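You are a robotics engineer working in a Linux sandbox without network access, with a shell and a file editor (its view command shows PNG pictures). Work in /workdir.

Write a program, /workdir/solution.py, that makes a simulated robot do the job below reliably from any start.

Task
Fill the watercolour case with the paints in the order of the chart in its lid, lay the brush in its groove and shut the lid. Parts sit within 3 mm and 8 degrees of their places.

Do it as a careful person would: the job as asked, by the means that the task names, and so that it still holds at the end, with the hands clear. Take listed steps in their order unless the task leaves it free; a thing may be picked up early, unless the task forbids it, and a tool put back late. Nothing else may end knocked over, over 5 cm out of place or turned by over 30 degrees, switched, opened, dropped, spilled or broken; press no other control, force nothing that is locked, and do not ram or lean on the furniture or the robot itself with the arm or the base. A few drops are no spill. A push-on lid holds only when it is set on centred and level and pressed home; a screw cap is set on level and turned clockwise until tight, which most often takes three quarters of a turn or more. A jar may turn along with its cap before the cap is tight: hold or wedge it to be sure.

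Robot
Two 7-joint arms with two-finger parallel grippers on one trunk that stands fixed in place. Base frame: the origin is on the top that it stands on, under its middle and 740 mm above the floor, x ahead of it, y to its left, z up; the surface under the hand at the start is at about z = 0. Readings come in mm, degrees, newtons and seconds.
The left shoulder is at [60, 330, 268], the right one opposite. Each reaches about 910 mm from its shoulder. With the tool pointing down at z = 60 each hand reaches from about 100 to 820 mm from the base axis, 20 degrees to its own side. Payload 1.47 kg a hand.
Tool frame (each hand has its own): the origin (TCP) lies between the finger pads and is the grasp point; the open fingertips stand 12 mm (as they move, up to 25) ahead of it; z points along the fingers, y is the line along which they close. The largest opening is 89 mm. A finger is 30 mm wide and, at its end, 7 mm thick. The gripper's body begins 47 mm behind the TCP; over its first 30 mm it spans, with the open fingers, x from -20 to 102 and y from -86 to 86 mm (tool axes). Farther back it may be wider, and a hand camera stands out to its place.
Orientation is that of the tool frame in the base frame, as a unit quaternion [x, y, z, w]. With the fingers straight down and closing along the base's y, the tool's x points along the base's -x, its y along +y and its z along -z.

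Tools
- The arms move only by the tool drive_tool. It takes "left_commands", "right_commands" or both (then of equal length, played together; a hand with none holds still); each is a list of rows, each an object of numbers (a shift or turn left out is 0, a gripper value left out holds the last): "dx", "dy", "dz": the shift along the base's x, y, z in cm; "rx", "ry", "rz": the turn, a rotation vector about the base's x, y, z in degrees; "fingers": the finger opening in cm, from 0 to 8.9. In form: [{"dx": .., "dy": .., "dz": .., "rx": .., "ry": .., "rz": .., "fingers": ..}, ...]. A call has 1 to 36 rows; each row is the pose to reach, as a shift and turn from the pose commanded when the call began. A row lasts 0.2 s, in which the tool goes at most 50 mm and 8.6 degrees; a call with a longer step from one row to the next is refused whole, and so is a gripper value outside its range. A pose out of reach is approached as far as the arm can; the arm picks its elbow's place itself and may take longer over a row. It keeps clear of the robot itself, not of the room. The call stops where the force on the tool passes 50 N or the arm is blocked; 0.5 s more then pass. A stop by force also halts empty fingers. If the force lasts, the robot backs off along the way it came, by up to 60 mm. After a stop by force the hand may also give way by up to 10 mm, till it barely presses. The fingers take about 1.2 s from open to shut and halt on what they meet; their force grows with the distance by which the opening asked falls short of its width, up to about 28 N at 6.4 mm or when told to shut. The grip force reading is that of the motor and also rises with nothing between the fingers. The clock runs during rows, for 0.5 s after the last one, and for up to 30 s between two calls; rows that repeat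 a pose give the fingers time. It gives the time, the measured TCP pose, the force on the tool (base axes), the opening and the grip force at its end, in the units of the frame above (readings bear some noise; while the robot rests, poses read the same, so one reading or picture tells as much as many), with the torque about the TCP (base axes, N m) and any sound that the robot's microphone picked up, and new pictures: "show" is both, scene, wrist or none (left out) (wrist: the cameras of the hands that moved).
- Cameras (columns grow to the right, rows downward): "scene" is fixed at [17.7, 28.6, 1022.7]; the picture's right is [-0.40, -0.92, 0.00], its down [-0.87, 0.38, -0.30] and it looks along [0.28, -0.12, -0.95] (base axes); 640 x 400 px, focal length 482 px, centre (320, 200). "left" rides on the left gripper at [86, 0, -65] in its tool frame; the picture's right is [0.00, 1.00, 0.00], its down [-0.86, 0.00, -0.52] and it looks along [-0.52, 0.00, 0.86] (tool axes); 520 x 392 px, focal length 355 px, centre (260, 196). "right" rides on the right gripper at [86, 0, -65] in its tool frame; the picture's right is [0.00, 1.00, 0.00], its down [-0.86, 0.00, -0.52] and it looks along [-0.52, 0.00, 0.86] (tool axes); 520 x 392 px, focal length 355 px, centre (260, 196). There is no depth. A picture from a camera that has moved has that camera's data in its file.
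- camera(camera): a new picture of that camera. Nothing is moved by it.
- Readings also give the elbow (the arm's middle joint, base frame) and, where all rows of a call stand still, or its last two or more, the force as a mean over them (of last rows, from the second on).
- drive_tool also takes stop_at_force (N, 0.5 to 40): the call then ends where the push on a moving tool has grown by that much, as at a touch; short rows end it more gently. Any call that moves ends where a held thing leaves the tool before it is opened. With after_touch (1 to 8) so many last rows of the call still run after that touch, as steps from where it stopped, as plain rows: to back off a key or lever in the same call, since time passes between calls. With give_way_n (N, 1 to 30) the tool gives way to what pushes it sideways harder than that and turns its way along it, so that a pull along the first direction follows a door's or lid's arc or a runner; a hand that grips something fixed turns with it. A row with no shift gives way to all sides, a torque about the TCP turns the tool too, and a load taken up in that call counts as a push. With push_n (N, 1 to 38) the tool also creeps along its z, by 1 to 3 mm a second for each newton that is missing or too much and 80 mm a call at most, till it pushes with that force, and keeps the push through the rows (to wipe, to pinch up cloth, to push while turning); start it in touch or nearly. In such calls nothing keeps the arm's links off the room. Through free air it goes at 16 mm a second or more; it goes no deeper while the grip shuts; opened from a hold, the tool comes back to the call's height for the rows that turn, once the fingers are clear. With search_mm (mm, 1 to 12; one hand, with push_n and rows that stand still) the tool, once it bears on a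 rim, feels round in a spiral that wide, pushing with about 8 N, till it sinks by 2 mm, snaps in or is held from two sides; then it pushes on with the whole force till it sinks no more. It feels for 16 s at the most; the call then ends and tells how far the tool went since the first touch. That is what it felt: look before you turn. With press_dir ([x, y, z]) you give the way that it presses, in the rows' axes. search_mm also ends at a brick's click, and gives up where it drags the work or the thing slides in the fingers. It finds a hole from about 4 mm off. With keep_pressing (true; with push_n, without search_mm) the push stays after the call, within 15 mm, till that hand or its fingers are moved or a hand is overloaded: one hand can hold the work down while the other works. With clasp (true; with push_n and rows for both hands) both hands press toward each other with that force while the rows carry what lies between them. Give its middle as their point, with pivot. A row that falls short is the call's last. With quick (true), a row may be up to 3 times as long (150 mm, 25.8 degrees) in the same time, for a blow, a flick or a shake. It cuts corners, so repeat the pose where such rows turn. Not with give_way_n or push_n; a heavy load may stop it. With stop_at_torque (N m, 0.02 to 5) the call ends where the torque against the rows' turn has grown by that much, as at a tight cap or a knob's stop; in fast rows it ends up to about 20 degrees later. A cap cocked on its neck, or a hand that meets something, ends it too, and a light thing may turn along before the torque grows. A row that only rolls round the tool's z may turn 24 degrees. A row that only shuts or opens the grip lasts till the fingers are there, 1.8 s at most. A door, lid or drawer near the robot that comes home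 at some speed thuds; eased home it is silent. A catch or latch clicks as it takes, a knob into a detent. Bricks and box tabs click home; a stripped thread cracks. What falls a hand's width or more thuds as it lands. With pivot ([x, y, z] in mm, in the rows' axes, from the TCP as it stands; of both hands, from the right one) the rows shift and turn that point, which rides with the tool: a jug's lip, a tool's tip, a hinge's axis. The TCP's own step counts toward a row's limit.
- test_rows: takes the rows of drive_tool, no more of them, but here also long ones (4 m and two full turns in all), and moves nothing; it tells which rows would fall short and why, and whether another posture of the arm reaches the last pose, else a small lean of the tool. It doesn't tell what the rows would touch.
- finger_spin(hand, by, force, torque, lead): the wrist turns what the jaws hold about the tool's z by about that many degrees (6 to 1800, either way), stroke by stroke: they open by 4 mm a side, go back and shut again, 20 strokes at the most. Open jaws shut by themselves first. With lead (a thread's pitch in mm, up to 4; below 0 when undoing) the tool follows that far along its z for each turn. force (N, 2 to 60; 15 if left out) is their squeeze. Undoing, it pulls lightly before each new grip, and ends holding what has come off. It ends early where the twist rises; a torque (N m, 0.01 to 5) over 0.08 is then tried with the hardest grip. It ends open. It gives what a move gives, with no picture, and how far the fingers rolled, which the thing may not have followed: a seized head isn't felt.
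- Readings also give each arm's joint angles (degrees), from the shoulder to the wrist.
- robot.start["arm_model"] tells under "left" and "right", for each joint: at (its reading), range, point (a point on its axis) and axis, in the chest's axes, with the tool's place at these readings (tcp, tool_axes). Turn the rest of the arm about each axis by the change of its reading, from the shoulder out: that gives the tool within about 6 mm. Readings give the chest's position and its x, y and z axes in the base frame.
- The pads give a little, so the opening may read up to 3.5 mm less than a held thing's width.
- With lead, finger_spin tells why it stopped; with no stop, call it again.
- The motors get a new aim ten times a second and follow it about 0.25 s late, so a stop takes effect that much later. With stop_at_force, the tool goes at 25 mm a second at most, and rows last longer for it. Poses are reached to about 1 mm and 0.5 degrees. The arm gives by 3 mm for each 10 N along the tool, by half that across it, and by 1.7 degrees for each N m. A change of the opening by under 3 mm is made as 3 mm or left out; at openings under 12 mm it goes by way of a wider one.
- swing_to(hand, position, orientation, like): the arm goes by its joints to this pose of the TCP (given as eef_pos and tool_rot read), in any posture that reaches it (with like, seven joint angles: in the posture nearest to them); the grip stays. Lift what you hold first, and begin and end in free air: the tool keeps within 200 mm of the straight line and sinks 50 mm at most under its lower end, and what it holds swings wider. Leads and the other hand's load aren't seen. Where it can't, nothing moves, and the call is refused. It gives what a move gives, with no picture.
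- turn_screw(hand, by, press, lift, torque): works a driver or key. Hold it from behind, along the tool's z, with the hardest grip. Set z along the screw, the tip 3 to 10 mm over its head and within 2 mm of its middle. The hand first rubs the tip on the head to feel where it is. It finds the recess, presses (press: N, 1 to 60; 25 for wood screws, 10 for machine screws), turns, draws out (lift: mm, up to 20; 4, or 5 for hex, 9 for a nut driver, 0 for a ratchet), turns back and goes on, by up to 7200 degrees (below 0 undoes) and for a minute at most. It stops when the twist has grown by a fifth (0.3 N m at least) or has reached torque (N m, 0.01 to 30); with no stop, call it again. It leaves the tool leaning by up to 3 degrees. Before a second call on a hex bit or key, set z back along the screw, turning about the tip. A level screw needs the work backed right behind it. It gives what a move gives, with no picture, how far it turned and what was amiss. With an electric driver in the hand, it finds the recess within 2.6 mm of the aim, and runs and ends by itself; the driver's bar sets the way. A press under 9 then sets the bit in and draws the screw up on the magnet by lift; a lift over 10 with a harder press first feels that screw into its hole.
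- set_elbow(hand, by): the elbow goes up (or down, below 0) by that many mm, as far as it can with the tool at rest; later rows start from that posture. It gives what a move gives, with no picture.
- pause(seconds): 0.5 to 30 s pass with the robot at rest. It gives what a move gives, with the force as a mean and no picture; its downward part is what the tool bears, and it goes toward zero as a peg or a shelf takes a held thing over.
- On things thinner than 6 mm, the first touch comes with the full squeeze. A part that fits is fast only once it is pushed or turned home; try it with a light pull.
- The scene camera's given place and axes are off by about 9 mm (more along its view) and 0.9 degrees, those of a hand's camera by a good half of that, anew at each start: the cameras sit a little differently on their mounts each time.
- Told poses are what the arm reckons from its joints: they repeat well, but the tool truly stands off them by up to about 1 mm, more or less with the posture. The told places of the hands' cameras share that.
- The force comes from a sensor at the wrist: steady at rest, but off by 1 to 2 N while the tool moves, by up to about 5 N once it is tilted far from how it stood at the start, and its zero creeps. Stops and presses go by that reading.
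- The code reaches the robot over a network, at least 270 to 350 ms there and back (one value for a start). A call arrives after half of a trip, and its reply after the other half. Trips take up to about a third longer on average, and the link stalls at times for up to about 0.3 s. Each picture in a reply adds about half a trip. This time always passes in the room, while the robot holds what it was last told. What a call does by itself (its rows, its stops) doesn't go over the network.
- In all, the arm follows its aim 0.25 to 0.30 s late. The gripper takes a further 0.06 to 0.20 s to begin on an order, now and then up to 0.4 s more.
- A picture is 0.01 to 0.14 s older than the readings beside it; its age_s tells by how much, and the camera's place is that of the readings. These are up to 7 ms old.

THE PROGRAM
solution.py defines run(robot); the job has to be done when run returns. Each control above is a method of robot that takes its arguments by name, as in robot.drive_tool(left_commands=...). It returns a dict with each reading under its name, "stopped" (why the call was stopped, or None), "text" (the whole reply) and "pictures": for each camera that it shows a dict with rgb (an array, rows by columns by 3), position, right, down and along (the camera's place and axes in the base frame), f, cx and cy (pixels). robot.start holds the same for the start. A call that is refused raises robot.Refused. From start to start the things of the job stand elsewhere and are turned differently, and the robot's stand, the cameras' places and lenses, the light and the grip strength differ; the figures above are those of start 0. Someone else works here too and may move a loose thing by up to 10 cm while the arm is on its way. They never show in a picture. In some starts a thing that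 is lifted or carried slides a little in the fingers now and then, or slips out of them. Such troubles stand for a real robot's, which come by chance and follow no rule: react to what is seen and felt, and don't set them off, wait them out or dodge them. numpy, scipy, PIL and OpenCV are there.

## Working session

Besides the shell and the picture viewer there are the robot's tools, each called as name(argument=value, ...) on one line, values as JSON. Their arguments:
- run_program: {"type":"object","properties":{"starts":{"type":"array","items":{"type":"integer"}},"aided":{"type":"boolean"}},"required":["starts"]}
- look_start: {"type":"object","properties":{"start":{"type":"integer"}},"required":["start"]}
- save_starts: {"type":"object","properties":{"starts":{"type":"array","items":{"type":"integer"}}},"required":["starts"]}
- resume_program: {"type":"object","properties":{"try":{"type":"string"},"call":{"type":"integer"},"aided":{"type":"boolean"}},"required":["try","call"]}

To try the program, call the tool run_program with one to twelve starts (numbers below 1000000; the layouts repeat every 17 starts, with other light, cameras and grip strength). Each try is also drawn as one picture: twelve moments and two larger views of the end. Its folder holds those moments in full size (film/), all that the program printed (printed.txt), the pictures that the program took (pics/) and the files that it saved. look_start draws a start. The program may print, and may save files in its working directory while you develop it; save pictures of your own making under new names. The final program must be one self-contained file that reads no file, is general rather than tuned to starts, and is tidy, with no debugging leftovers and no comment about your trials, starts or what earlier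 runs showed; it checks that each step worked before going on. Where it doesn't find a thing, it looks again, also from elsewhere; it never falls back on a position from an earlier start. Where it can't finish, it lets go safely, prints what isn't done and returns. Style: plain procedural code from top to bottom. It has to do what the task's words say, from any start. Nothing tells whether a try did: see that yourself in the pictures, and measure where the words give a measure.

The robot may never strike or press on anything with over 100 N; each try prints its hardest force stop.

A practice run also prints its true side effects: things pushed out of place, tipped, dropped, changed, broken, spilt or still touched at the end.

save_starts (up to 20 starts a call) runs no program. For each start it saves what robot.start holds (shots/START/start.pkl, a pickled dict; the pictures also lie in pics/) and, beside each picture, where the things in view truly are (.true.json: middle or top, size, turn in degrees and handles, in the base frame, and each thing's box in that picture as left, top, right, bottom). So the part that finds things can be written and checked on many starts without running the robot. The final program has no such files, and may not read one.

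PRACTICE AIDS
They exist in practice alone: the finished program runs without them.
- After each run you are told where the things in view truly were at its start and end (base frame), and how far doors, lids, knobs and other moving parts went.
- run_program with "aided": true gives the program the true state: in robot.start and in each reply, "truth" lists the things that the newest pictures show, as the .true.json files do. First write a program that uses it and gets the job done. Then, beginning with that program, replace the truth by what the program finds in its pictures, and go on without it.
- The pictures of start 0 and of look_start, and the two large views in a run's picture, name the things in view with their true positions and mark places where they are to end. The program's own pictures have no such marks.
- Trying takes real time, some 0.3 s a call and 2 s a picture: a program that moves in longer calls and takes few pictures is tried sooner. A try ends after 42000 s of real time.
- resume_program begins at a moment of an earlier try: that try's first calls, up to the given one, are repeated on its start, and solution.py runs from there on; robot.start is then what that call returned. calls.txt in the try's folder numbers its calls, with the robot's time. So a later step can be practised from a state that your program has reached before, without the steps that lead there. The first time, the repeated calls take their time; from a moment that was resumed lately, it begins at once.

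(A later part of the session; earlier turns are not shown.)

run_program(starts=[0,2,15,13], aided=true)

```text
start 0: the program ran to its end; ended at 305 s after 120 calls; force stops 0; side effects: none; picture: runs/006_start0/film.png
truly, at the start (base frame, mm): watercolour case middle [301.0, -115.0, 17.0], turned -87.0 degrees; yellow paint block middle [292.0, 181.0, 17.0], turned -84.0 degrees; orange paint block middle [325.0, -336.0, 17.0], turned -101.0 degrees; red paint block middle [387.0, 146.0, 17.0], turned -76.0 degrees; purple paint block middle [391.0, -426.0, 17.0], turned -92.0 degrees; blue paint block middle [381.0, 206.0, 17.0], turned -85.0 degrees; green paint block middle [286.0, 106.0, 17.0], turned -102.0 degrees; brown paint block middle [394.0, -306.0, 17.0], turned -76.0 degrees; travel brush middle [255.0, -368.0, 23.0], turned -90.0 degrees; watercolour case lid middle [382.0, -110.0, 68.0], turned to 112.0 degrees (shut 0.0, open 112.0); leaflet middle [607.0, -99.0, 133.0], turned -90.0 degrees; pink paint block middle [381.0, 87.0, 17.0], turned -93.0 degrees; black craft board middle [336.0, -113.0, 5.0], turned -87.0 degrees; black craft board middle [342.0, 146.0, 5.0], turned -90.0 degrees; teal paint block middle [399.0, -364.0, 17.0], turned -82.0 degrees; black craft board middle [340.0, -366.0, 11.0], turned -89.0 degrees
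truly, at the end (base frame, mm): watercolour case middle [301.0, -115.0, 17.0], turned -87.0 degrees; black craft board middle [342.0, 146.0, 5.0], turned -90.0 degrees; teal paint block middle [399.0, -364.0, 17.0], turned -82.0 degrees; black craft board middle [341.0, -366.0, 11.0], turned -89.0 degrees; pink paint block middle [381.0, 87.0, 17.0], turned -93.0 degrees; watercolour case lid middle [301.0, -115.0, 37.0], turned to -0.0 degrees (shut 0.0, open 112.0); black craft board middle [336.0, -113.0, 5.0], turned -87.0 degrees; leaflet middle [607.0, -99.0, 133.0], turned -90.0 degrees
truly, parts that move: watercolour case lid turns from 0 (shut) to 112 (open) degrees: 112 at the start, -0 to 112 on the way, -0 at the end

start 2: the program ran to its end; ended at 67 s after 22 calls; force stops 0; side effects: none; picture: runs/006_start2/film.png
truly, at the start (base frame, mm): watercolour case middle [315.0, -112.0, 17.0], turned -77.0 degrees; yellow paint block middle [291.0, 195.0, 17.0], turned -85.0 degrees; orange paint block middle [329.0, -333.0, 17.0], turned -102.0 degrees; red paint block middle [385.0, 158.0, 17.0], turned -77.0 degrees; purple paint block middle [394.0, -424.0, 17.0], turned -93.0 degrees; blue paint block middle [381.0, 218.0, 17.0], turned -86.0 degrees; green paint block middle [284.0, 120.0, 17.0], turned -103.0 degrees; brown paint block middle [399.0, -305.0, 17.0], turned -77.0 degrees; travel brush middle [258.0, -363.0, 23.0], turned -91.0 degrees; watercolour case lid middle [394.0, -94.0, 68.0], turned to 112.0 degrees (shut 0.0, open 112.0); leaflet middle [607.0, -99.0, 133.0], turned -90.0 degrees; black craft board middle [349.0, -104.0, 5.0], turned -77.0 degrees; pink paint block middle [378.0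, 99.0, 17.0], turned -94.0 degrees; teal paint block middle [403.0, -363.0, 17.0], turned -83.0 degrees; black craft board middle [344.0, -364.0, 11.0], turned -90.0 degrees; black craft board middle [340.0, 159.0, 5.0], turned -91.0 degrees
truly, at the end (base frame, mm): watercolour case middle [315.0, -112.0, 17.0], turned -77.0 degrees; yellow paint block middle [291.0, 195.0, 17.0], turned -85.0 degrees; orange paint block middle [329.0, -333.0, 17.0], turned -102.0 degrees; red paint block middle [385.0, 158.0, 17.0], turned -77.0 degrees; purple paint block middle [394.0, -424.0, 17.0], turned -93.0 degrees; blue paint block middle [381.0, 218.0, 17.0], turned -86.0 degrees; green paint block middle [284.0, 120.0, 17.0], turned -103.0 degrees; brown paint block middle [399.0, -305.0, 17.0], turned -77.0 degrees; travel brush middle [258.0, -363.0, 23.0], turned -91.0 degrees; teal paint block middle [403.0, -363.0, 17.0], turned -83.0 degrees; black craft board middle [340.0, 159.0, 5.0], turned -91.0 degrees; pink paint block middle [378.0, 99.0, 17.0], turned -94.0 degrees; black craft board middle [344.0, -364.0, 11.0], turned -90.0 degrees; watercolour case lid middle [394.0, -94.0, 68.0], turned to 112.0 degrees (shut 0.0, open 112.0); black craft board middle [349.0, -104.0, 5.0], turned -77.0 degrees; leaflet middle [607.0, -99.0, 133.0], turned -90.0 degrees
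truly, parts that move: watercolour case lid turns from 0 (shut) to 112 (open) degrees: 112 at the start, 112 to 112 on the way, 112 at the end
Stopped: the case could not be measured. Not done: paint 1, paint 2, paint 3, paint 4, paint 5, paint 6, paint 7, the brush, the lid.

start 15: the program ran to its end; ended at 265 s after 82 calls; force stops 0; side effects: pressed on wally- with the arm or base; picture: runs/006_start15/film.png
truly, at the start (base frame, mm): watercolour case middle [309.0, 110.0, 17.0], turned -113.0 degrees; yellow paint block middle [292.0, 393.0, 17.0], turned -84.0 degrees; orange paint block middle [327.0, -104.0, 23.0], turned -102.0 degrees; red paint block middle [387.0, 358.0, 17.0], turned -76.0 degrees; purple paint block middle [391.0, -193.0, 18.0], turned -90.0 degrees; blue paint block middle [381.0, 418.0, 17.0], turned -85.0 degrees; green paint block middle [286.0, 319.0, 17.0], turned -102.0 degrees; brown paint block middle [396.0, -74.0, 25.0], turned -75.0 degrees; travel brush middle [255.0, -135.0, 28.0], turned -90.0 degrees; watercolour case lid middle [384.0, 78.0, 68.0], turned to 112.0 degrees (shut 0.0, open 112.0); leaflet middle [607.0, 113.0, 133.0], turned -90.0 degrees; pink paint block middle [381.0, 300.0, 17.0], turned -92.0 degrees; teal paint block middle [402.0, -133.0, 22.0], turned -84.0 degrees; black craft board middle [341.0, 96.0, 5.0], turned -113.0 degrees; black craft board middle [342.0, -133.0, 16.0], turned -90.0 degrees; black craft board middle [342.0, 358.0, 5.0], turned -90.0 degrees
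truly, at the end (base frame, mm): watercolour case middle [309.0, 110.0, 17.0], turned -113.0 degrees; orange paint block middle [355.0, -145.0, 21.0], turned -44.0 degrees; purple paint block middle [391.0, -193.0, 18.0], turned -90.0 degrees; green paint block middle [286.0, 319.0, 17.0], turned -102.0 degrees; brown paint block middle [396.0, -74.0, 25.0], turned -75.0 degrees; travel brush middle [255.0, -135.0, 28.0], turned -90.0 degrees; black craft board middle [342.0, -133.0, 16.0], turned -90.0 degrees; teal paint block middle [402.0, -133.0, 22.0], turned -84.0 degrees; watercolour case lid middle [384.0, 78.0, 68.0], turned to 112.0 degrees (shut 0.0, open 112.0); black craft board middle [341.0, 96.0, 5.0], turned -113.0 degrees; leaflet middle [607.0, 113.0, 133.0], turned -90.0 degrees; black craft board middle [342.0, 358.0, 5.0], turned -90.0 degrees
truly, parts that move: watercolour case lid turns from 0 (shut) to 112 (open) degrees: 112 at the start, 112 to 112 on the way, 112 at the end
Stopped: paint 2 lies out of reach. Not done: paint 2, paint 3, paint 4, paint 5, paint 6, paint 7, the brush, the lid.

start 13: the program ran to its end; ended at 289 s after 120 calls; force stops 0; side effects: vane was changed; picture: runs/006_start13/film.png
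truly, at the start (base frame, mm): watercolour case middle [272.0, -134.0, 17.0], turned -90.0 degrees; yellow paint block middle [256.0, 146.0, 17.0], turned -84.0 degrees; orange paint block middle [293.0, -386.0, 17.0], turned -100.0 degrees; red paint block middle [351.0, 111.0, 17.0], turned -76.0 degrees; purple paint block middle [362.0, -474.0, 17.0], turned -91.0 degrees; blue paint block middle [346.0, 171.0, 17.0], turned -85.0 degrees; green paint block middle [251.0, 71.0, 17.0], turned -102.0 degrees; brown paint block middle [361.0, -355.0, 17.0], turned -74.0 degrees; travel brush middle [223.0, -420.0, 23.0], turned -88.0 degrees; watercolour case lid middle [353.0, -134.0, 68.0], turned to 112.0 degrees (shut 0.0, open 112.0); leaflet middle [573.0, -133.0, 133.0], turned -92.0 degrees; pink paint block middle [346.0, 52.0, 17.0], turned -93.0 degrees; black craft board middle [307.0, -134.0, 5.0], turned -90.0 degrees; black craft board middle [306.0, 111.0, 5.0], turned -90.0 degrees; black craft board middle [309.0, -416.0, 11.0], turned -87.0 degrees; teal paint block middle [368.0, -412.0, 17.0], turned -81.0 degrees
truly, at the end (base frame, mm): watercolour case middle [272.0, -134.0, 17.0], turned -90.0 degrees; teal paint block middle [368.0, -412.0, 17.0], turned -81.0 degrees; black craft board middle [309.0, -416.0, 11.0], turned -87.0 degrees; black craft board middle [306.0, 111.0, 5.0], turned -90.0 degrees; pink paint block middle [346.0, 52.0, 17.0], turned -93.0 degrees; watercolour case lid middle [272.0, -134.0, 37.0], turned to -0.0 degrees (shut 0.0, open 112.0); black craft board middle [307.0, -134.0, 5.0], turned -90.0 degrees; leaflet middle [573.0, -133.0, 133.0], turned -92.0 degrees
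truly, parts that move: watercolour case lid turns from 0 (shut) to 112 (open) degrees: 112 at the start, -0 to 112 on the way, -0 at the end
```

```bash
cd /workdir; cat runs/006_start2/log.txt | cut -c1-260; echo; echo ======; cat runs/006_start15/log.txt | cut -c1-300
```

```text
   0.0    ! call 1 camera ['taken']
   0.0    pic 0 call 1 ['scene'] [('case', [315.0, -112.0, 17.0], -77.0, 0), ('yellow', [291.0, 195.0, 17.0], -85.0, 0), ('orange', [329.0, -333.0, 17.0], -102.0, 0), ('red', [385.0, 158.0, 17.0], -77.0, 0), ('purple', [394.0, -424.0, 17.0], -93.0, 0), ('blue'
   0.0 scene case 0.77 [ 320. -122.   25.]
   0.0    pic 1 call 2 ['left'] 
   3.8 hand case 0.78 [ 322. -118.   25.]
   3.8    pic 2 call 3 ['left'] 
   6.8    pic 3 call 4 ['left'] 
   8.9    pic 4 call 5 ['left'] 
  13.3    pic 5 call 6 ['left'] 
  15.3 calibrated left [ 320.41 -116.29   25.  ] -77.15 [ 82.23  -1.72 -61.08] [0.93 0.99 0.59 0.58]
  15.3    ! call 7 camera ['taken']
  15.3    pic 6 call 7 ['scene'] 
  15.3 scene case 0.77 [ 320. -122.   25.]
  15.3    pic 7 call 8 ['left'] 
  22.0 hand case 0.85 [ 318. -118.   25.]
  22.0    pic 8 call 9 ['left'] 
  25.0    pic 9 call 10 ['left'] 
  27.0    pic 10 call 11 ['left'] 
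  31.4    pic 11 call 12 ['left'] 
  33.5 calibrated left [ 320.22 -115.85   25.  ] -77.05 [ 83.15  -2.09 -60.69] [0.98 0.99 0.59 0.56]
  33.5    ! call 13 camera ['taken']
  33.5    pic 12 call 13 ['scene'] 
  33.5 scene case 0.77 [ 320. -122.   25.]
  33.5    pic 13 call 14 ['left'] 
  40.2 hand case 0.85 [ 320. -116.   25.]
  40.2    pic 14 call 15 ['left'] 
  43.2    pic 15 call 16 ['left'] 
  45.2    pic 16 call 17 ['left'] 
  49.5    pic 17 call 18 ['left'] 
  51.5 calibrated left [ 320.06 -115.75   25.  ] -77.11 [ 83.74  -2.38 -60.6 ] [0.94 0.98 0.59 0.57]
  51.5    ! call 19 camera ['taken']
  51.5    pic 18 call 19 ['scene'] 
  51.5 scene case 0.77 [ 320. -122.   25.]
  51.5    pic 19 call 20 ['left'] 
  58.4 hand case 0.85 [ 320. -116.   25.]

======
   0.0    ! call 1 camera ['taken']
   0.0    pic 0 call 1 ['scene'] [('case', [309.0, 110.0, 17.0], -113.0, 0), ('yellow', [292.0, 393.0, 17.0], -84.0, 0), ('orange', [327.0, -104.0, 23.0], -102.0, 3), ('red', [387.0, 358.0, 17.0], -76.0, 0), ('purple', [391.0, -193.0, 18.0], -90.0, 3), ('blue', [381.0, 418.0, 17.0], -85.0, 0), ('gre
   0.0 scene case 0.88 [308. 124.  25.]
   0.0    pic 1 call 2 ['left'] 
   3.6 hand case 0.83 [312. 110.  25.]
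   3.6    pic 2 call 3 ['left'] 
   6.5    pic 3 call 4 ['left'] 
   8.5    pic 4 call 5 ['left'] 
  12.3    pic 5 call 6 ['left'] 
  14.2 calibrated left [310.05 109.88  25.  ] -113.75 [ 84.27  -0.26 -58.04] [0.97 0.99 0.99 0.98]
  18.5    pic 6 call 8 ['right'] 
  22.3    pic 7 call 9 ['right'] 
  24.3    pic 8 call 10 ['right'] 
  28.3    pic 9 call 11 ['right'] 
  30.2 calibrated right [308.63 110.98  25.  ] -113.29 [ 87.82  -3.87 -68.62] [0.94 1.   1.   1.  ]
  30.2 chart [[0.99 0.96 0.79 0.42 0.13 0.19 0.2 ]
 [0.81 0.45 0.13 0.21 0.32 0.34 0.17]
 [0.   0.03 0.13 0.61 0.74 0.19 0.12]]
  30.2    ! call 12 drive_tool ['the right forearm leant on something, up to 176 N', 'hardest press of base, trunk or arm so far: 167 N', 'stops so far: 1', 'stopped in row 8 (right hand): the arm was blocked (forearm on something outside); the commanded pose is now the measured one', 'STOPPED stopp
  34.6    ! call 13 drive_tool ['hardest press of base, trunk or arm so far: 167 N', 'stops so far: 1']
  34.6    pic 10 call 13 ['left'] 
  38.6 survey [(array([388., 359.,  14.]), array([0.83, 0.23, 0.22], dtype=float32)), (array([292., 395.,  15.]), array([1.01, 0.86, 0.35], dtype=float32)), (array([383., 419.,  14.]), array([0.24, 0.34, 0.59], dtype=float32)), (array([382., 300.,  13.]), array([0.99, 0.67, 0.8 ], dtype=float32)), (
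 [[4.8 1.3 7.2 4.3 4.2]
 [2.4 3.4 6.7 3.9 4.8]
 [0.8 4.7 6.  4.2 4.9]
 [6.6 7.3 2.8 4.2 3.9]
 [7.6 8.  1.4 5.8 4.1]
 [6.6 6.3 4.1 6.1 3.1]
 [6.  6.6 4.1 6.1 4.2]] None
  38.6    ! call 14 drive_tool ['hardest press of base, trunk or arm so far: 167 N', 'stops so far: 1']
  43.3    ! call 15 drive_tool ['hardest press of base, trunk or arm so far: 167 N', 'stops so far: 1']
  43.3    pic 11 call 15 ['right'] 
  47.2 survey [(array([388., 359.,  14.]), array([0.83, 0.23, 0.22], dtype=float32)), (array([292., 395.,  15.]), array([1.01, 0.86, 0.35], dtype=float32)), (array([383., 419.,  14.]), array([0.24, 0.34, 0.59], dtype=float32)), (array([382., 300.,  13.]), array([0.99, 0.67, 0.8 ], dtype=float32)), (
 [[4.8 1.3 7.2 4.3 4.2 2.8 7.6 3.5 5.5]
 [2.4 3.4 6.7 3.9 4.8 1.3 7.6 2.9 4.7]
 [0.8 4.7 6.  4.2 4.9 2.  7.1 2.7 4. ]
 [6.6 7.3 2.8 4.2 3.9 5.8 5.2 4.3 1.4]
 [7.6 8.  1.4 5.8 4.1 6.5 3.5 5.3 3.2]
 [6.6 6.3 4.1 6.1 3.1 5.2 4.7 3.2 3.6]
 [6.  6.6 4.1 6.1 4.2 4.9 5.3 2.5 3.1]] [ 255.02 -134.97   21.89]
  47.2    ! call 16 drive_tool ['hardest press of base, trunk or arm so far: 167 N', 'stops so far: 1']
  47.2    pic 12 call 16 ['right'] 
  51.1 survey [(array([388., 359.,  14.]), array([0.83, 0.23, 0.22], dtype=float32)), (array([292., 395.,  15.]), array([1.01, 0.86, 0.35], dtype=float32)), (array([383., 419.,  14.]), array([0.24, 0.34, 0.59], dtype=float32)), (array([ 404., -132.,   16.]), array([0.18, 0.58, 0.62], dtype=float32))
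 [[4.8 1.3 7.2 7.6 3.5 5.5 2.8 5.7 4.2]
 [2.4 3.4 6.7 7.6 2.9 4.7 0.6 6.3 3.7]
 [0.8 4.7 6.  7.1 2.7 4.  2.9 6.1 3.7]
 [6.6 7.3 2.8 5.2 4.3 1.4 7.4 5.3 3.5]
 [7.6 8.  1.4 3.5 5.3 3.2 8.  5.2 5.1]
 [6.6 6.3 4.1 4.7 3.2 3.6 6.7 1.9 5.3]
 [6.  6.6 4.1 5.3 2.5 3.1 6.4 3.9 5.3]] [ 255.02 -134.97   21.89]
  51.1    ! call 17 drive_tool ['the right forearm leant on something, up to 63 N', 'hardest press of base, trunk or arm so far: 167 N', 'stops so far: 2', 'stopped in row 13 (right hand): the arm was blocked (forearm on something outside); the commanded pose is now the measured one', 'STOPPED stopp
  56.2    ! call 18 drive_tool ['hardest press of base, trunk or arm so far: 167 N', 'stops so far: 2']
  56.2    pic 13 call 18 ['left'] 
  58.2 seen 0 [291.77 393.66  17.64] [-0. -0.  1.] [1.   0.82 0.24] [0.9 3.3 5.  7.7 8.3 6.7 6.9] 46.76
  58.2    ! call 19 drive_tool ['hardest press of base, trunk or arm so far: 167 N', 'stops so far: 2']
  58.2    pic 14 call 19 ['left'] 
  60.1 pick fit [292.41 393.85  17.05] 95.67 [-0.01 -0.01  1.  ] 0.87 0.52
  60.1    ! call 20 drive_tool ['hardest press of base, trunk or arm so far: 167 N', 'stops so far: 2']
  61.3    ! call 21 drive_tool ['hardest press of base, trunk or arm so far: 167 N', 'stops so far: 2']
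  62.9 pick left 0.78
  62.9    ! call 22 drive_tool ['hardest press of base, trunk or arm so far: 167 N', 'stops so far: 2']
  65.1    ! call 23 drive_tool ['hardest press of base, trunk or arm so far: 167 N', 'stops so far: 2']
  65.1    pic 15 call 23 ['left'] [('yellow', [349.0, 179.0, 45.0], -113.0, 1)]
  68.3 grip [ 0.47  0.13 23.9 ] [ 0.05 -0.03 -0.12] 1.00 76
  68.3 case fit [ 0.79 -0.34 -0.01] 0.99 198
  68.3    ! call 24 drive_tool ['hardest press of base, trunk or arm so far: 167 N', 'stops so far: 2']
  69.5    ! call 25 drive_tool ['hardest press of base, trunk or arm so far: 167 N', 'stops so far: 2', 'STOPPED stopped in row 8 (left hand): the force on the tool changed by as much as was asked; the commanded p']
  72.0 INSERT [-0.35 -0.12 -0.29] [ 0.  -0.5  0.9]
  72.0    ! call 26 drive_tool ['hardest press of base, trunk or arm so far: 167 N', 'stops so far: 2']
  73.8    ! call 27 drive_tool ['hardest press of base, trunk or arm so far: 167 N', 'stops so far: 2']
  73.8    pic 16 call 27 ['left'] [('yellow', [350.0, 178.0, 27.0], -113.0, 0)]
  75.2 case fit [-0.01 -0.4  -0.27] 1.00 198
  75.2 sits 0 [ 0.24 -0.4   0.02] [-0.02 -0.23 -0.18] 1.00 1.19
  75.2    ! call 28 drive_tool ['hardest press of base, trunk or arm so far: 167 N', 'stops so far: 2']
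  78.6    ! call 29 drive_tool ['the right forearm leant on something, up to 75 N', 'hardest press of base, trunk or arm so far: 167 N', 'stops so far: 3', 'stopped in row 3 (right hand): the arm was blocked (forearm on something outside); the commanded pose is now the measured one', 'STOPPED stoppe
  78.6    pic 17 call 29 ['right'] 
  81.4    ! call 30 drive_tool ['the right forearm leant on something, up to 78 N', 'hardest press of base, trunk or arm so far: 167 N', 'stops so far: 4', 'stopped in row 3 (right hand): the arm was blocked (forearm on something outside); the commanded pose is now the measured one', 'STOPPED stoppe
  83.3    ! call 31 drive_tool ['left hand out of reach, approached as far as the arm can: row 18 (row 18: the arm would meet the other arm; short by 14.0 mm and 0.0 degrees)', 'the right forearm leant on something, up to 101 N', 'hardest press of base, trunk or arm so far: 167 N', 'stops so far: 5'
  83.3    pic 18 call 31 ['left'] 
  89.4    ! call 32 drive_tool ['the right forearm leant on something, up to 37 N', 'hardest press of base, trunk or arm so far: 167 N', 'stops so far: 5']
  94.0    ! call 33 drive_tool ['the right forearm leant on something, up to 79 N', 'hardest press of base, trunk or arm so far: 167 N', 'stops so far: 6', 'stopped in row 2 (right hand): the arm was blocked (forearm on something outside); the commanded pose is now the measured one', 'STOPPED stoppe
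  94.0    pic 19 call 33 ['right'] 
  95.6    ! call 34 drive_tool ['the right forearm leant on something, up to 50 N', 'hardest press of base, trunk or arm so far: 167 N', 'stops so far: 7', 'stopped in row 2 (right hand): the arm was blocked (forearm on something outside); the commanded pose is now the measured one', 'STOPPED stoppe
  96.9    ! call 35 drive_tool ['left hand out of reach, approached as far as the arm can: row 16 (row 16: the arm would meet the other arm; short by 6.0 mm and 1.0 degrees)', 'the right forearm leant on something, up to 133 N', 'hardest press of base, trunk or arm so far: 167 N', 'stops so far: 8',
  96.9    pic 20 call 35 ['left'] 
 102.4    ! call 36 drive_tool ['the right forearm leant on something, up to 154 N', 'hardest press of base, trunk or arm so far: 167 N', 'stops so far: 8']
 106.6    ! call 37 drive_tool ['the right forearm leant on something, up to 154 N', 'hardest press of base, trunk or arm so far: 167 N', 'stops so far: 8']
 106.6    pic 21 call 37 ['right'] 
 110.4 seen 1 [ 327.24 -103.29   21.89] [0.01 0.01 1.  ] [0.9  0.5  0.27] [2.6 1.1 2.4 6.3 7.  5.8 5.6] 48.65
 110.4 seen 1 [397.6  -72.7   22.94] [0.02 0.   1.  ] [0.31 0.21 0.13] [5.7 4.3 3.6 4.7 6.1 3.1 1.5] 30.00
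 110.4    ! call 38 drive_tool ['hardest press of base, trunk or arm so far: 167 N', 'stops so far: 8']
 110.4    pic 22 call 38 ['right'] 
 112.4 pick fit [ 326.81 -103.     23.19] 78.39 [0.03 0.03 1.  ] 1.00 0.72
 112.4    ! call 39 drive_tool ['hardest press of base, trunk or arm so far: 167 N', 'stops so far: 8']
 113.7    ! call 40 drive_tool ['hardest press of base, trunk or arm so far: 167 N', 'stops so far: 8']
 115.3 pick left 0.58
 115.3    ! call 41 drive_tool ['hardest press of base, trunk or arm so far: 167 N', 'stops so far: 8']
 117.5    ! call 42 drive_tool ['hardest press of base, trunk or arm so far: 167 N', 'stops so far: 8']
 117.5    pic 23 call 42 ['right'] [('orange', [327.0, -150.0, 147.0], -91.0, 13)]
 120.5 SET DOWN [ 316. -106.    9.] -2.11
 120.5 test_rows every row is in reach
 120.5    ! call 44 drive_tool ['the right forearm leant on something, up to 64 N', 'hardest press of base, trunk or arm so far: 167 N', 'stops so far: 9', 'stopped in row 11 (right hand): the arm was blocked (forearm on something outside); the commanded pose is now the measured one', 'STOPPED stopp
 125.4 test_rows every row is in reach
 125.4    ! call 46 drive_tool ['hardest press of base, trunk or arm so far: 167 N', 'stops so far: 9']
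 127.8    ! call 47 drive_tool ['hardest press of base, trunk or arm so far: 167 N', 'stops so far: 9', 'STOPPED stopped in row 7 (right hand): the force on the tool changed by as much as was asked; the commanded ']
 130.0    ! call 48 drive_tool ['hardest press of base, trunk or arm so far: 167 N', 'stops so far: 9']
 131.4    ! call 49 drive_tool ['hardest press of base, trunk or arm so far: 167 N', 'stops so far: 9']
 132.9 HUNT paint 2 [ 315.16 -106.5    76.93]
 132.9    ! call 50 drive_tool ['hardest press of base, trunk or arm so far: 167 N', 'stops so far: 9']
 132.9    pic 24 call 50 ['right'] [('orange', [316.0, -106.0, 23.0], -45.0, 3), ('brush', [255.0, -135.0, 28.0], -90.0, 43)]
 136.1 seen 1 [ 317.09 -104.6    19.56] [ 0.01 -0.02  1.  ] [0.76 0.35 0.1 ] [3.2 1.  2.4 7.1 7.9 6.4 5.7] 52.19
 136.1 seen 1 [401.43 -71.53  17.44] [ 0.01 -0.    1.  ] [0.46 0.31 0.22] [3.6 3.  2.7 4.5 5.5 3.3 2.5] 32.90
 136.1 seen 1 [ 254.09 -178.95   19.39] [-1. -0.  0.] [1.4  1.06 0.37] [ 1.9  3.6  5.8  9.3 10.2  8.5  9.1] 8.04
 136.1    ! call 51 drive_tool ['the right forearm leant on something, up to 163 N', 'hardest press of base, trunk or arm so far: 167 N', 'stops so far: 10', 'stopped in row 14 (right hand): the arm was blocked (forearm on something outside); the commanded pose is now the measured one', 'STOPPED sto
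 136.1    pic 25 call 51 ['right'] 
 140.9    ! call 52 drive_tool ['the right forearm leant on something, up to 234 N', 'hardest press of base, trunk or arm so far: 222 N', 'stops so far: 11', 'stopped in row 2 (right hand): the arm was blocked (forearm on something outside); the commanded pose is now the measured one', 'STOPPED stop
 143.2    ! call 53 drive_tool ['left hand out of reach, approached as far as the arm can: row 15 (row 15: the arm would meet the other arm; short by 20.0 mm and 2.0 degrees)', 'the right forearm leant on something, up to 128 N', 'hardest press of base, trunk or arm so far: 222 N', 'stops so far: 12
 143.2    pic 26 call 53 ['left'] 
 147.9    ! call 54 drive_tool ['the right forearm leant on something, up to 58 N', 'hardest press of base, trunk or arm so far: 222 N', 'stops so far: 12']
 152.1    ! call 55 drive_tool ['the right forearm leant on something, up to 92 N', 'hardest press of base, trunk or arm so far: 222 N', 'stops so far: 13', 'stopped in row 2 (right hand): the arm was blocked (forearm on something outside); the commanded pose is now the measured one', 'STOPPED stopp
 154.1    ! call 56 drive_tool ['the right forearm leant on something, up to 97 N', 'hardest press of base, trunk or arm so far: 222 N', 'stops so far: 14', 'stopped in row 2 (right hand): the arm was blocked (forearm on something outside); the commanded pose is now the measured one', 'STOPPED stopp
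 156.4    ! call 57 drive_tool ['left hand out of reach, approached as far as the arm can: row 18 (row 18: the arm would meet the other arm; short by 18.0 mm and 5.0 degrees)', 'hardest press of base, trunk or arm so far: 222 N', 'stops so far: 14']
 156.4    pic 27 call 57 ['left'] 
 160.8    ! call 58 drive_tool ['the right forearm leant on something, up to 498 N', 'hardest press of base, trunk or arm so far: 496 N', 'stops so far: 15', 'stopped in row 4 (right hand): the arm was blocked (forearm on something outside); the commanded pose is now the measured one', 'STOPPED stop
 163.7 swing refused it found no way there; nothing moved
 163.7    ! call 59 drive_tool ['the right forearm leant on something, up to 573 N', 'hardest press of base, trunk or arm so far: 573 N', 'stops so far: 15']
 169.6    ! call 60 drive_tool ['the right forearm leant on something, up to 580 N', 'hardest press of base, trunk or arm so far: 579 N', 'stops so far: 15']
 169.6    pic 28 call 60 ['right'] 
 172.1    ! call 61 drive_tool ['hardest press of base, trunk or arm so far: 579 N', 'stops so far: 15']
 173.8    ! call 62 swing_to ['hardest press of base, trunk or arm so far: 579 N', 'stops so far: 15']
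 175.0    ! call 63 drive_tool ['hardest press of base, trunk or arm so far: 579 N', 'stops so far: 15']
 175.0    pic 29 call 63 ['right'] 
 176.8 seen 1 [ 315.43 -105.39   24.18] [ 0.   -0.01  1.  ] [0.81 0.48 0.35] [2.8 1.6 1.9 5.3 6.  4.8 4.5] 32.08
 176.8 seen 1 [398.   -71.83  22.36] [ 0.02 -0.    1.  ] [0.33 0.22 0.12] [5.3 3.9 3.4 4.9 6.3 3.3 1.8] 29.52
 176.8    ! call 64 drive_tool ['hardest press of base, trunk or arm so far: 579 N', 'stops so far: 15']
 176.8    pic 30 call 64 ['right'] [('orange', [355.0, -145.0, 21.0], -44.0, 3)]
 178.8 pick fit [ 314.78 -106.15   27.72] 134.85 [0.   0.01 1.  ] 0.61 -0.06
 178.8 seen 1 [ 354.33 -143.7    20.05] [ 0.02 -0.03  1.  ] [0.92 0.42 0.12] [3.2 0.5 2.7 7.5 8.2 7.  6.6] 45.19
 178.8    ! call 65 drive_tool ['the right forearm leant on something, up to 146 N', 'hardest press of base, trunk or arm so far: 579 N', 'stops so far: 16', 'stopped in row 8 (right hand): the arm was blocked (forearm on something outside); the commanded pose is now the measured one', 'STOPPED stop
 178.8    pic 31 call 65 ['right'] 
 182.2    ! call 66 drive_tool ['the right forearm leant on something, up to 77 N', 'hardest press of base, trunk or arm so far: 579 N', 'stops so far: 17', 'stopped in row 3 (right hand): the arm was blocked (forearm on something outside); the commanded pose is now the measured one', 'STOPPED stopp
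 184.5    ! call 67 drive_tool ['the right forearm leant on something, up to 526 N', 'hardest press of base, trunk or arm so far: 579 N', 'stops so far: 18', 'stopped in row 15 (right hand): the arm was blocked (hand on the other arm); the commanded pose is now the measured one', 'STOPPED stopped in
 184.5    pic 32 call 67 ['left'] 
 189.2    ! call 68 drive_tool ['the right forearm leant on something, up to 761 N', 'hardest press of base, trunk or arm so far: 761 N', 'stops so far: 19', 'stopped in row 1 (right hand): the arm was blocked (forearm on something outside); the commanded pose is now the measured one', 'STOPPED stop
 198.3    ! call 69 drive_tool ['the right forearm leant on something, up to 742 N', 'hardest press of base, trunk or arm so far: 761 N', 'stops so far: 20', 'stopped in row 1 (right hand): the arm was blocked (forearm on something outside); the commanded pose is now the measured one', 'STOPPED stop
 202.6    ! call 70 drive_tool ['the right forearm leant on something, up to 976 N', 'hardest press of base, trunk or arm so far: 973 N', 'stops so far: 21', 'stopped in row 5 (right hand): the arm was blocked (forearm on something outside); the commanded pose is now the measured one', 'STOPPED stop
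 208.2    ! call 71 drive_tool ['the right forearm leant on something, up to 1320 N', 'hardest press of base, trunk or arm so far: 1318 N', 'stops so far: 22', 'stopped in row 1 (right hand): the arm was blocked (forearm on something outside); the commanded pose is now the measured one', 'STOPPED st
 213.8    ! call 72 drive_tool ['the right forearm leant on something, up to 1194 N', 'hardest press of base, trunk or arm so far: 1318 N', 'stops so far: 23', 'stopped in row 1 (right hand): the arm was blocked (forearm on something outside); the commanded pose is now the measured one', 'STOPPED st
 218.2    ! call 73 drive_tool ['the right forearm leant on something, up to 1169 N', 'hardest press of base, trunk or arm so far: 1318 N', 'stops so far: 24', 'stopped in row 1 (right hand): the arm was blocked (forearm on something outside); the commanded pose is now the measured one', 'STOPPED st
 218.2    pic 33 call 73 ['right'] 
 222.5    ! call 74 drive_tool ['the right forearm leant on something, up to 1143 N', 'hardest press of base, trunk or arm so far: 1318 N', 'stops so far: 25', 'stopped in row 1 (right hand): the arm was blocked (forearm on something outside); the commanded pose is now the measured one', 'STOPPED st
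 228.4    ! call 75 drive_tool ['the right forearm leant on something, up to 1108 N', 'hardest press of base, trunk or arm so far: 1318 N', 'stops so far: 26', 'stopped in row 1 (right hand): the arm was blocked (forearm on something outside); the commanded pose is now the measured one', 'STOPPED st
 228.4    pic 34 call 75 ['left'] 
 232.8    ! call 76 drive_tool ['the right forearm leant on something, up to 1084 N', 'hardest press of base, trunk or arm so far: 1318 N', 'stops so far: 27', 'stopped in row 1 (right hand): the arm was blocked (forearm on something outside); the commanded pose is now the measured one', 'STOPPED st
 238.8    ! call 77 drive_tool ['the right forearm leant on something, up to 1049 N', 'hardest press of base, trunk or arm so far: 1318 N', 'stops so far: 28', 'stopped in row 1 (right hand): the arm was blocked (forearm on something outside); the commanded pose is now the measured one', 'STOPPED st
 238.8    pic 35 call 77 ['right'] 
 243.1    ! call 78 drive_tool ['the right forearm leant on something, up to 1023 N', 'hardest press of base, trunk or arm so far: 1318 N', 'stops so far: 29', 'stopped in row 1 (right hand): the arm was blocked (forearm on something outside); the commanded pose is now the measured one', 'STOPPED st
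 249.1    ! call 79 drive_tool ['the right forearm leant on something, up to 988 N', 'hardest press of base, trunk or arm so far: 1318 N', 'stops so far: 30', 'stopped in row 1 (right hand): the arm was blocked (forearm on something outside); the commanded pose is now the measured one', 'STOPPED sto
 249.1    pic 36 call 79 ['left'] 
 253.4    ! call 80 drive_tool ['the right forearm leant on something, up to 963 N', 'hardest press of base, trunk or arm so far: 1318 N', 'stops so far: 31', 'stopped in row 1 (right hand): the arm was blocked (forearm on something outside); the commanded pose is now the measured one', 'STOPPED sto
 259.4    ! call 81 drive_tool ['the right forearm leant on something, up to 933 N', 'hardest press of base, trunk or arm so far: 1318 N', 'stops so far: 32', 'stopped in row 1 (right hand): the arm was blocked (forearm on something outside); the commanded pose is now the measured one', 'STOPPED sto
```

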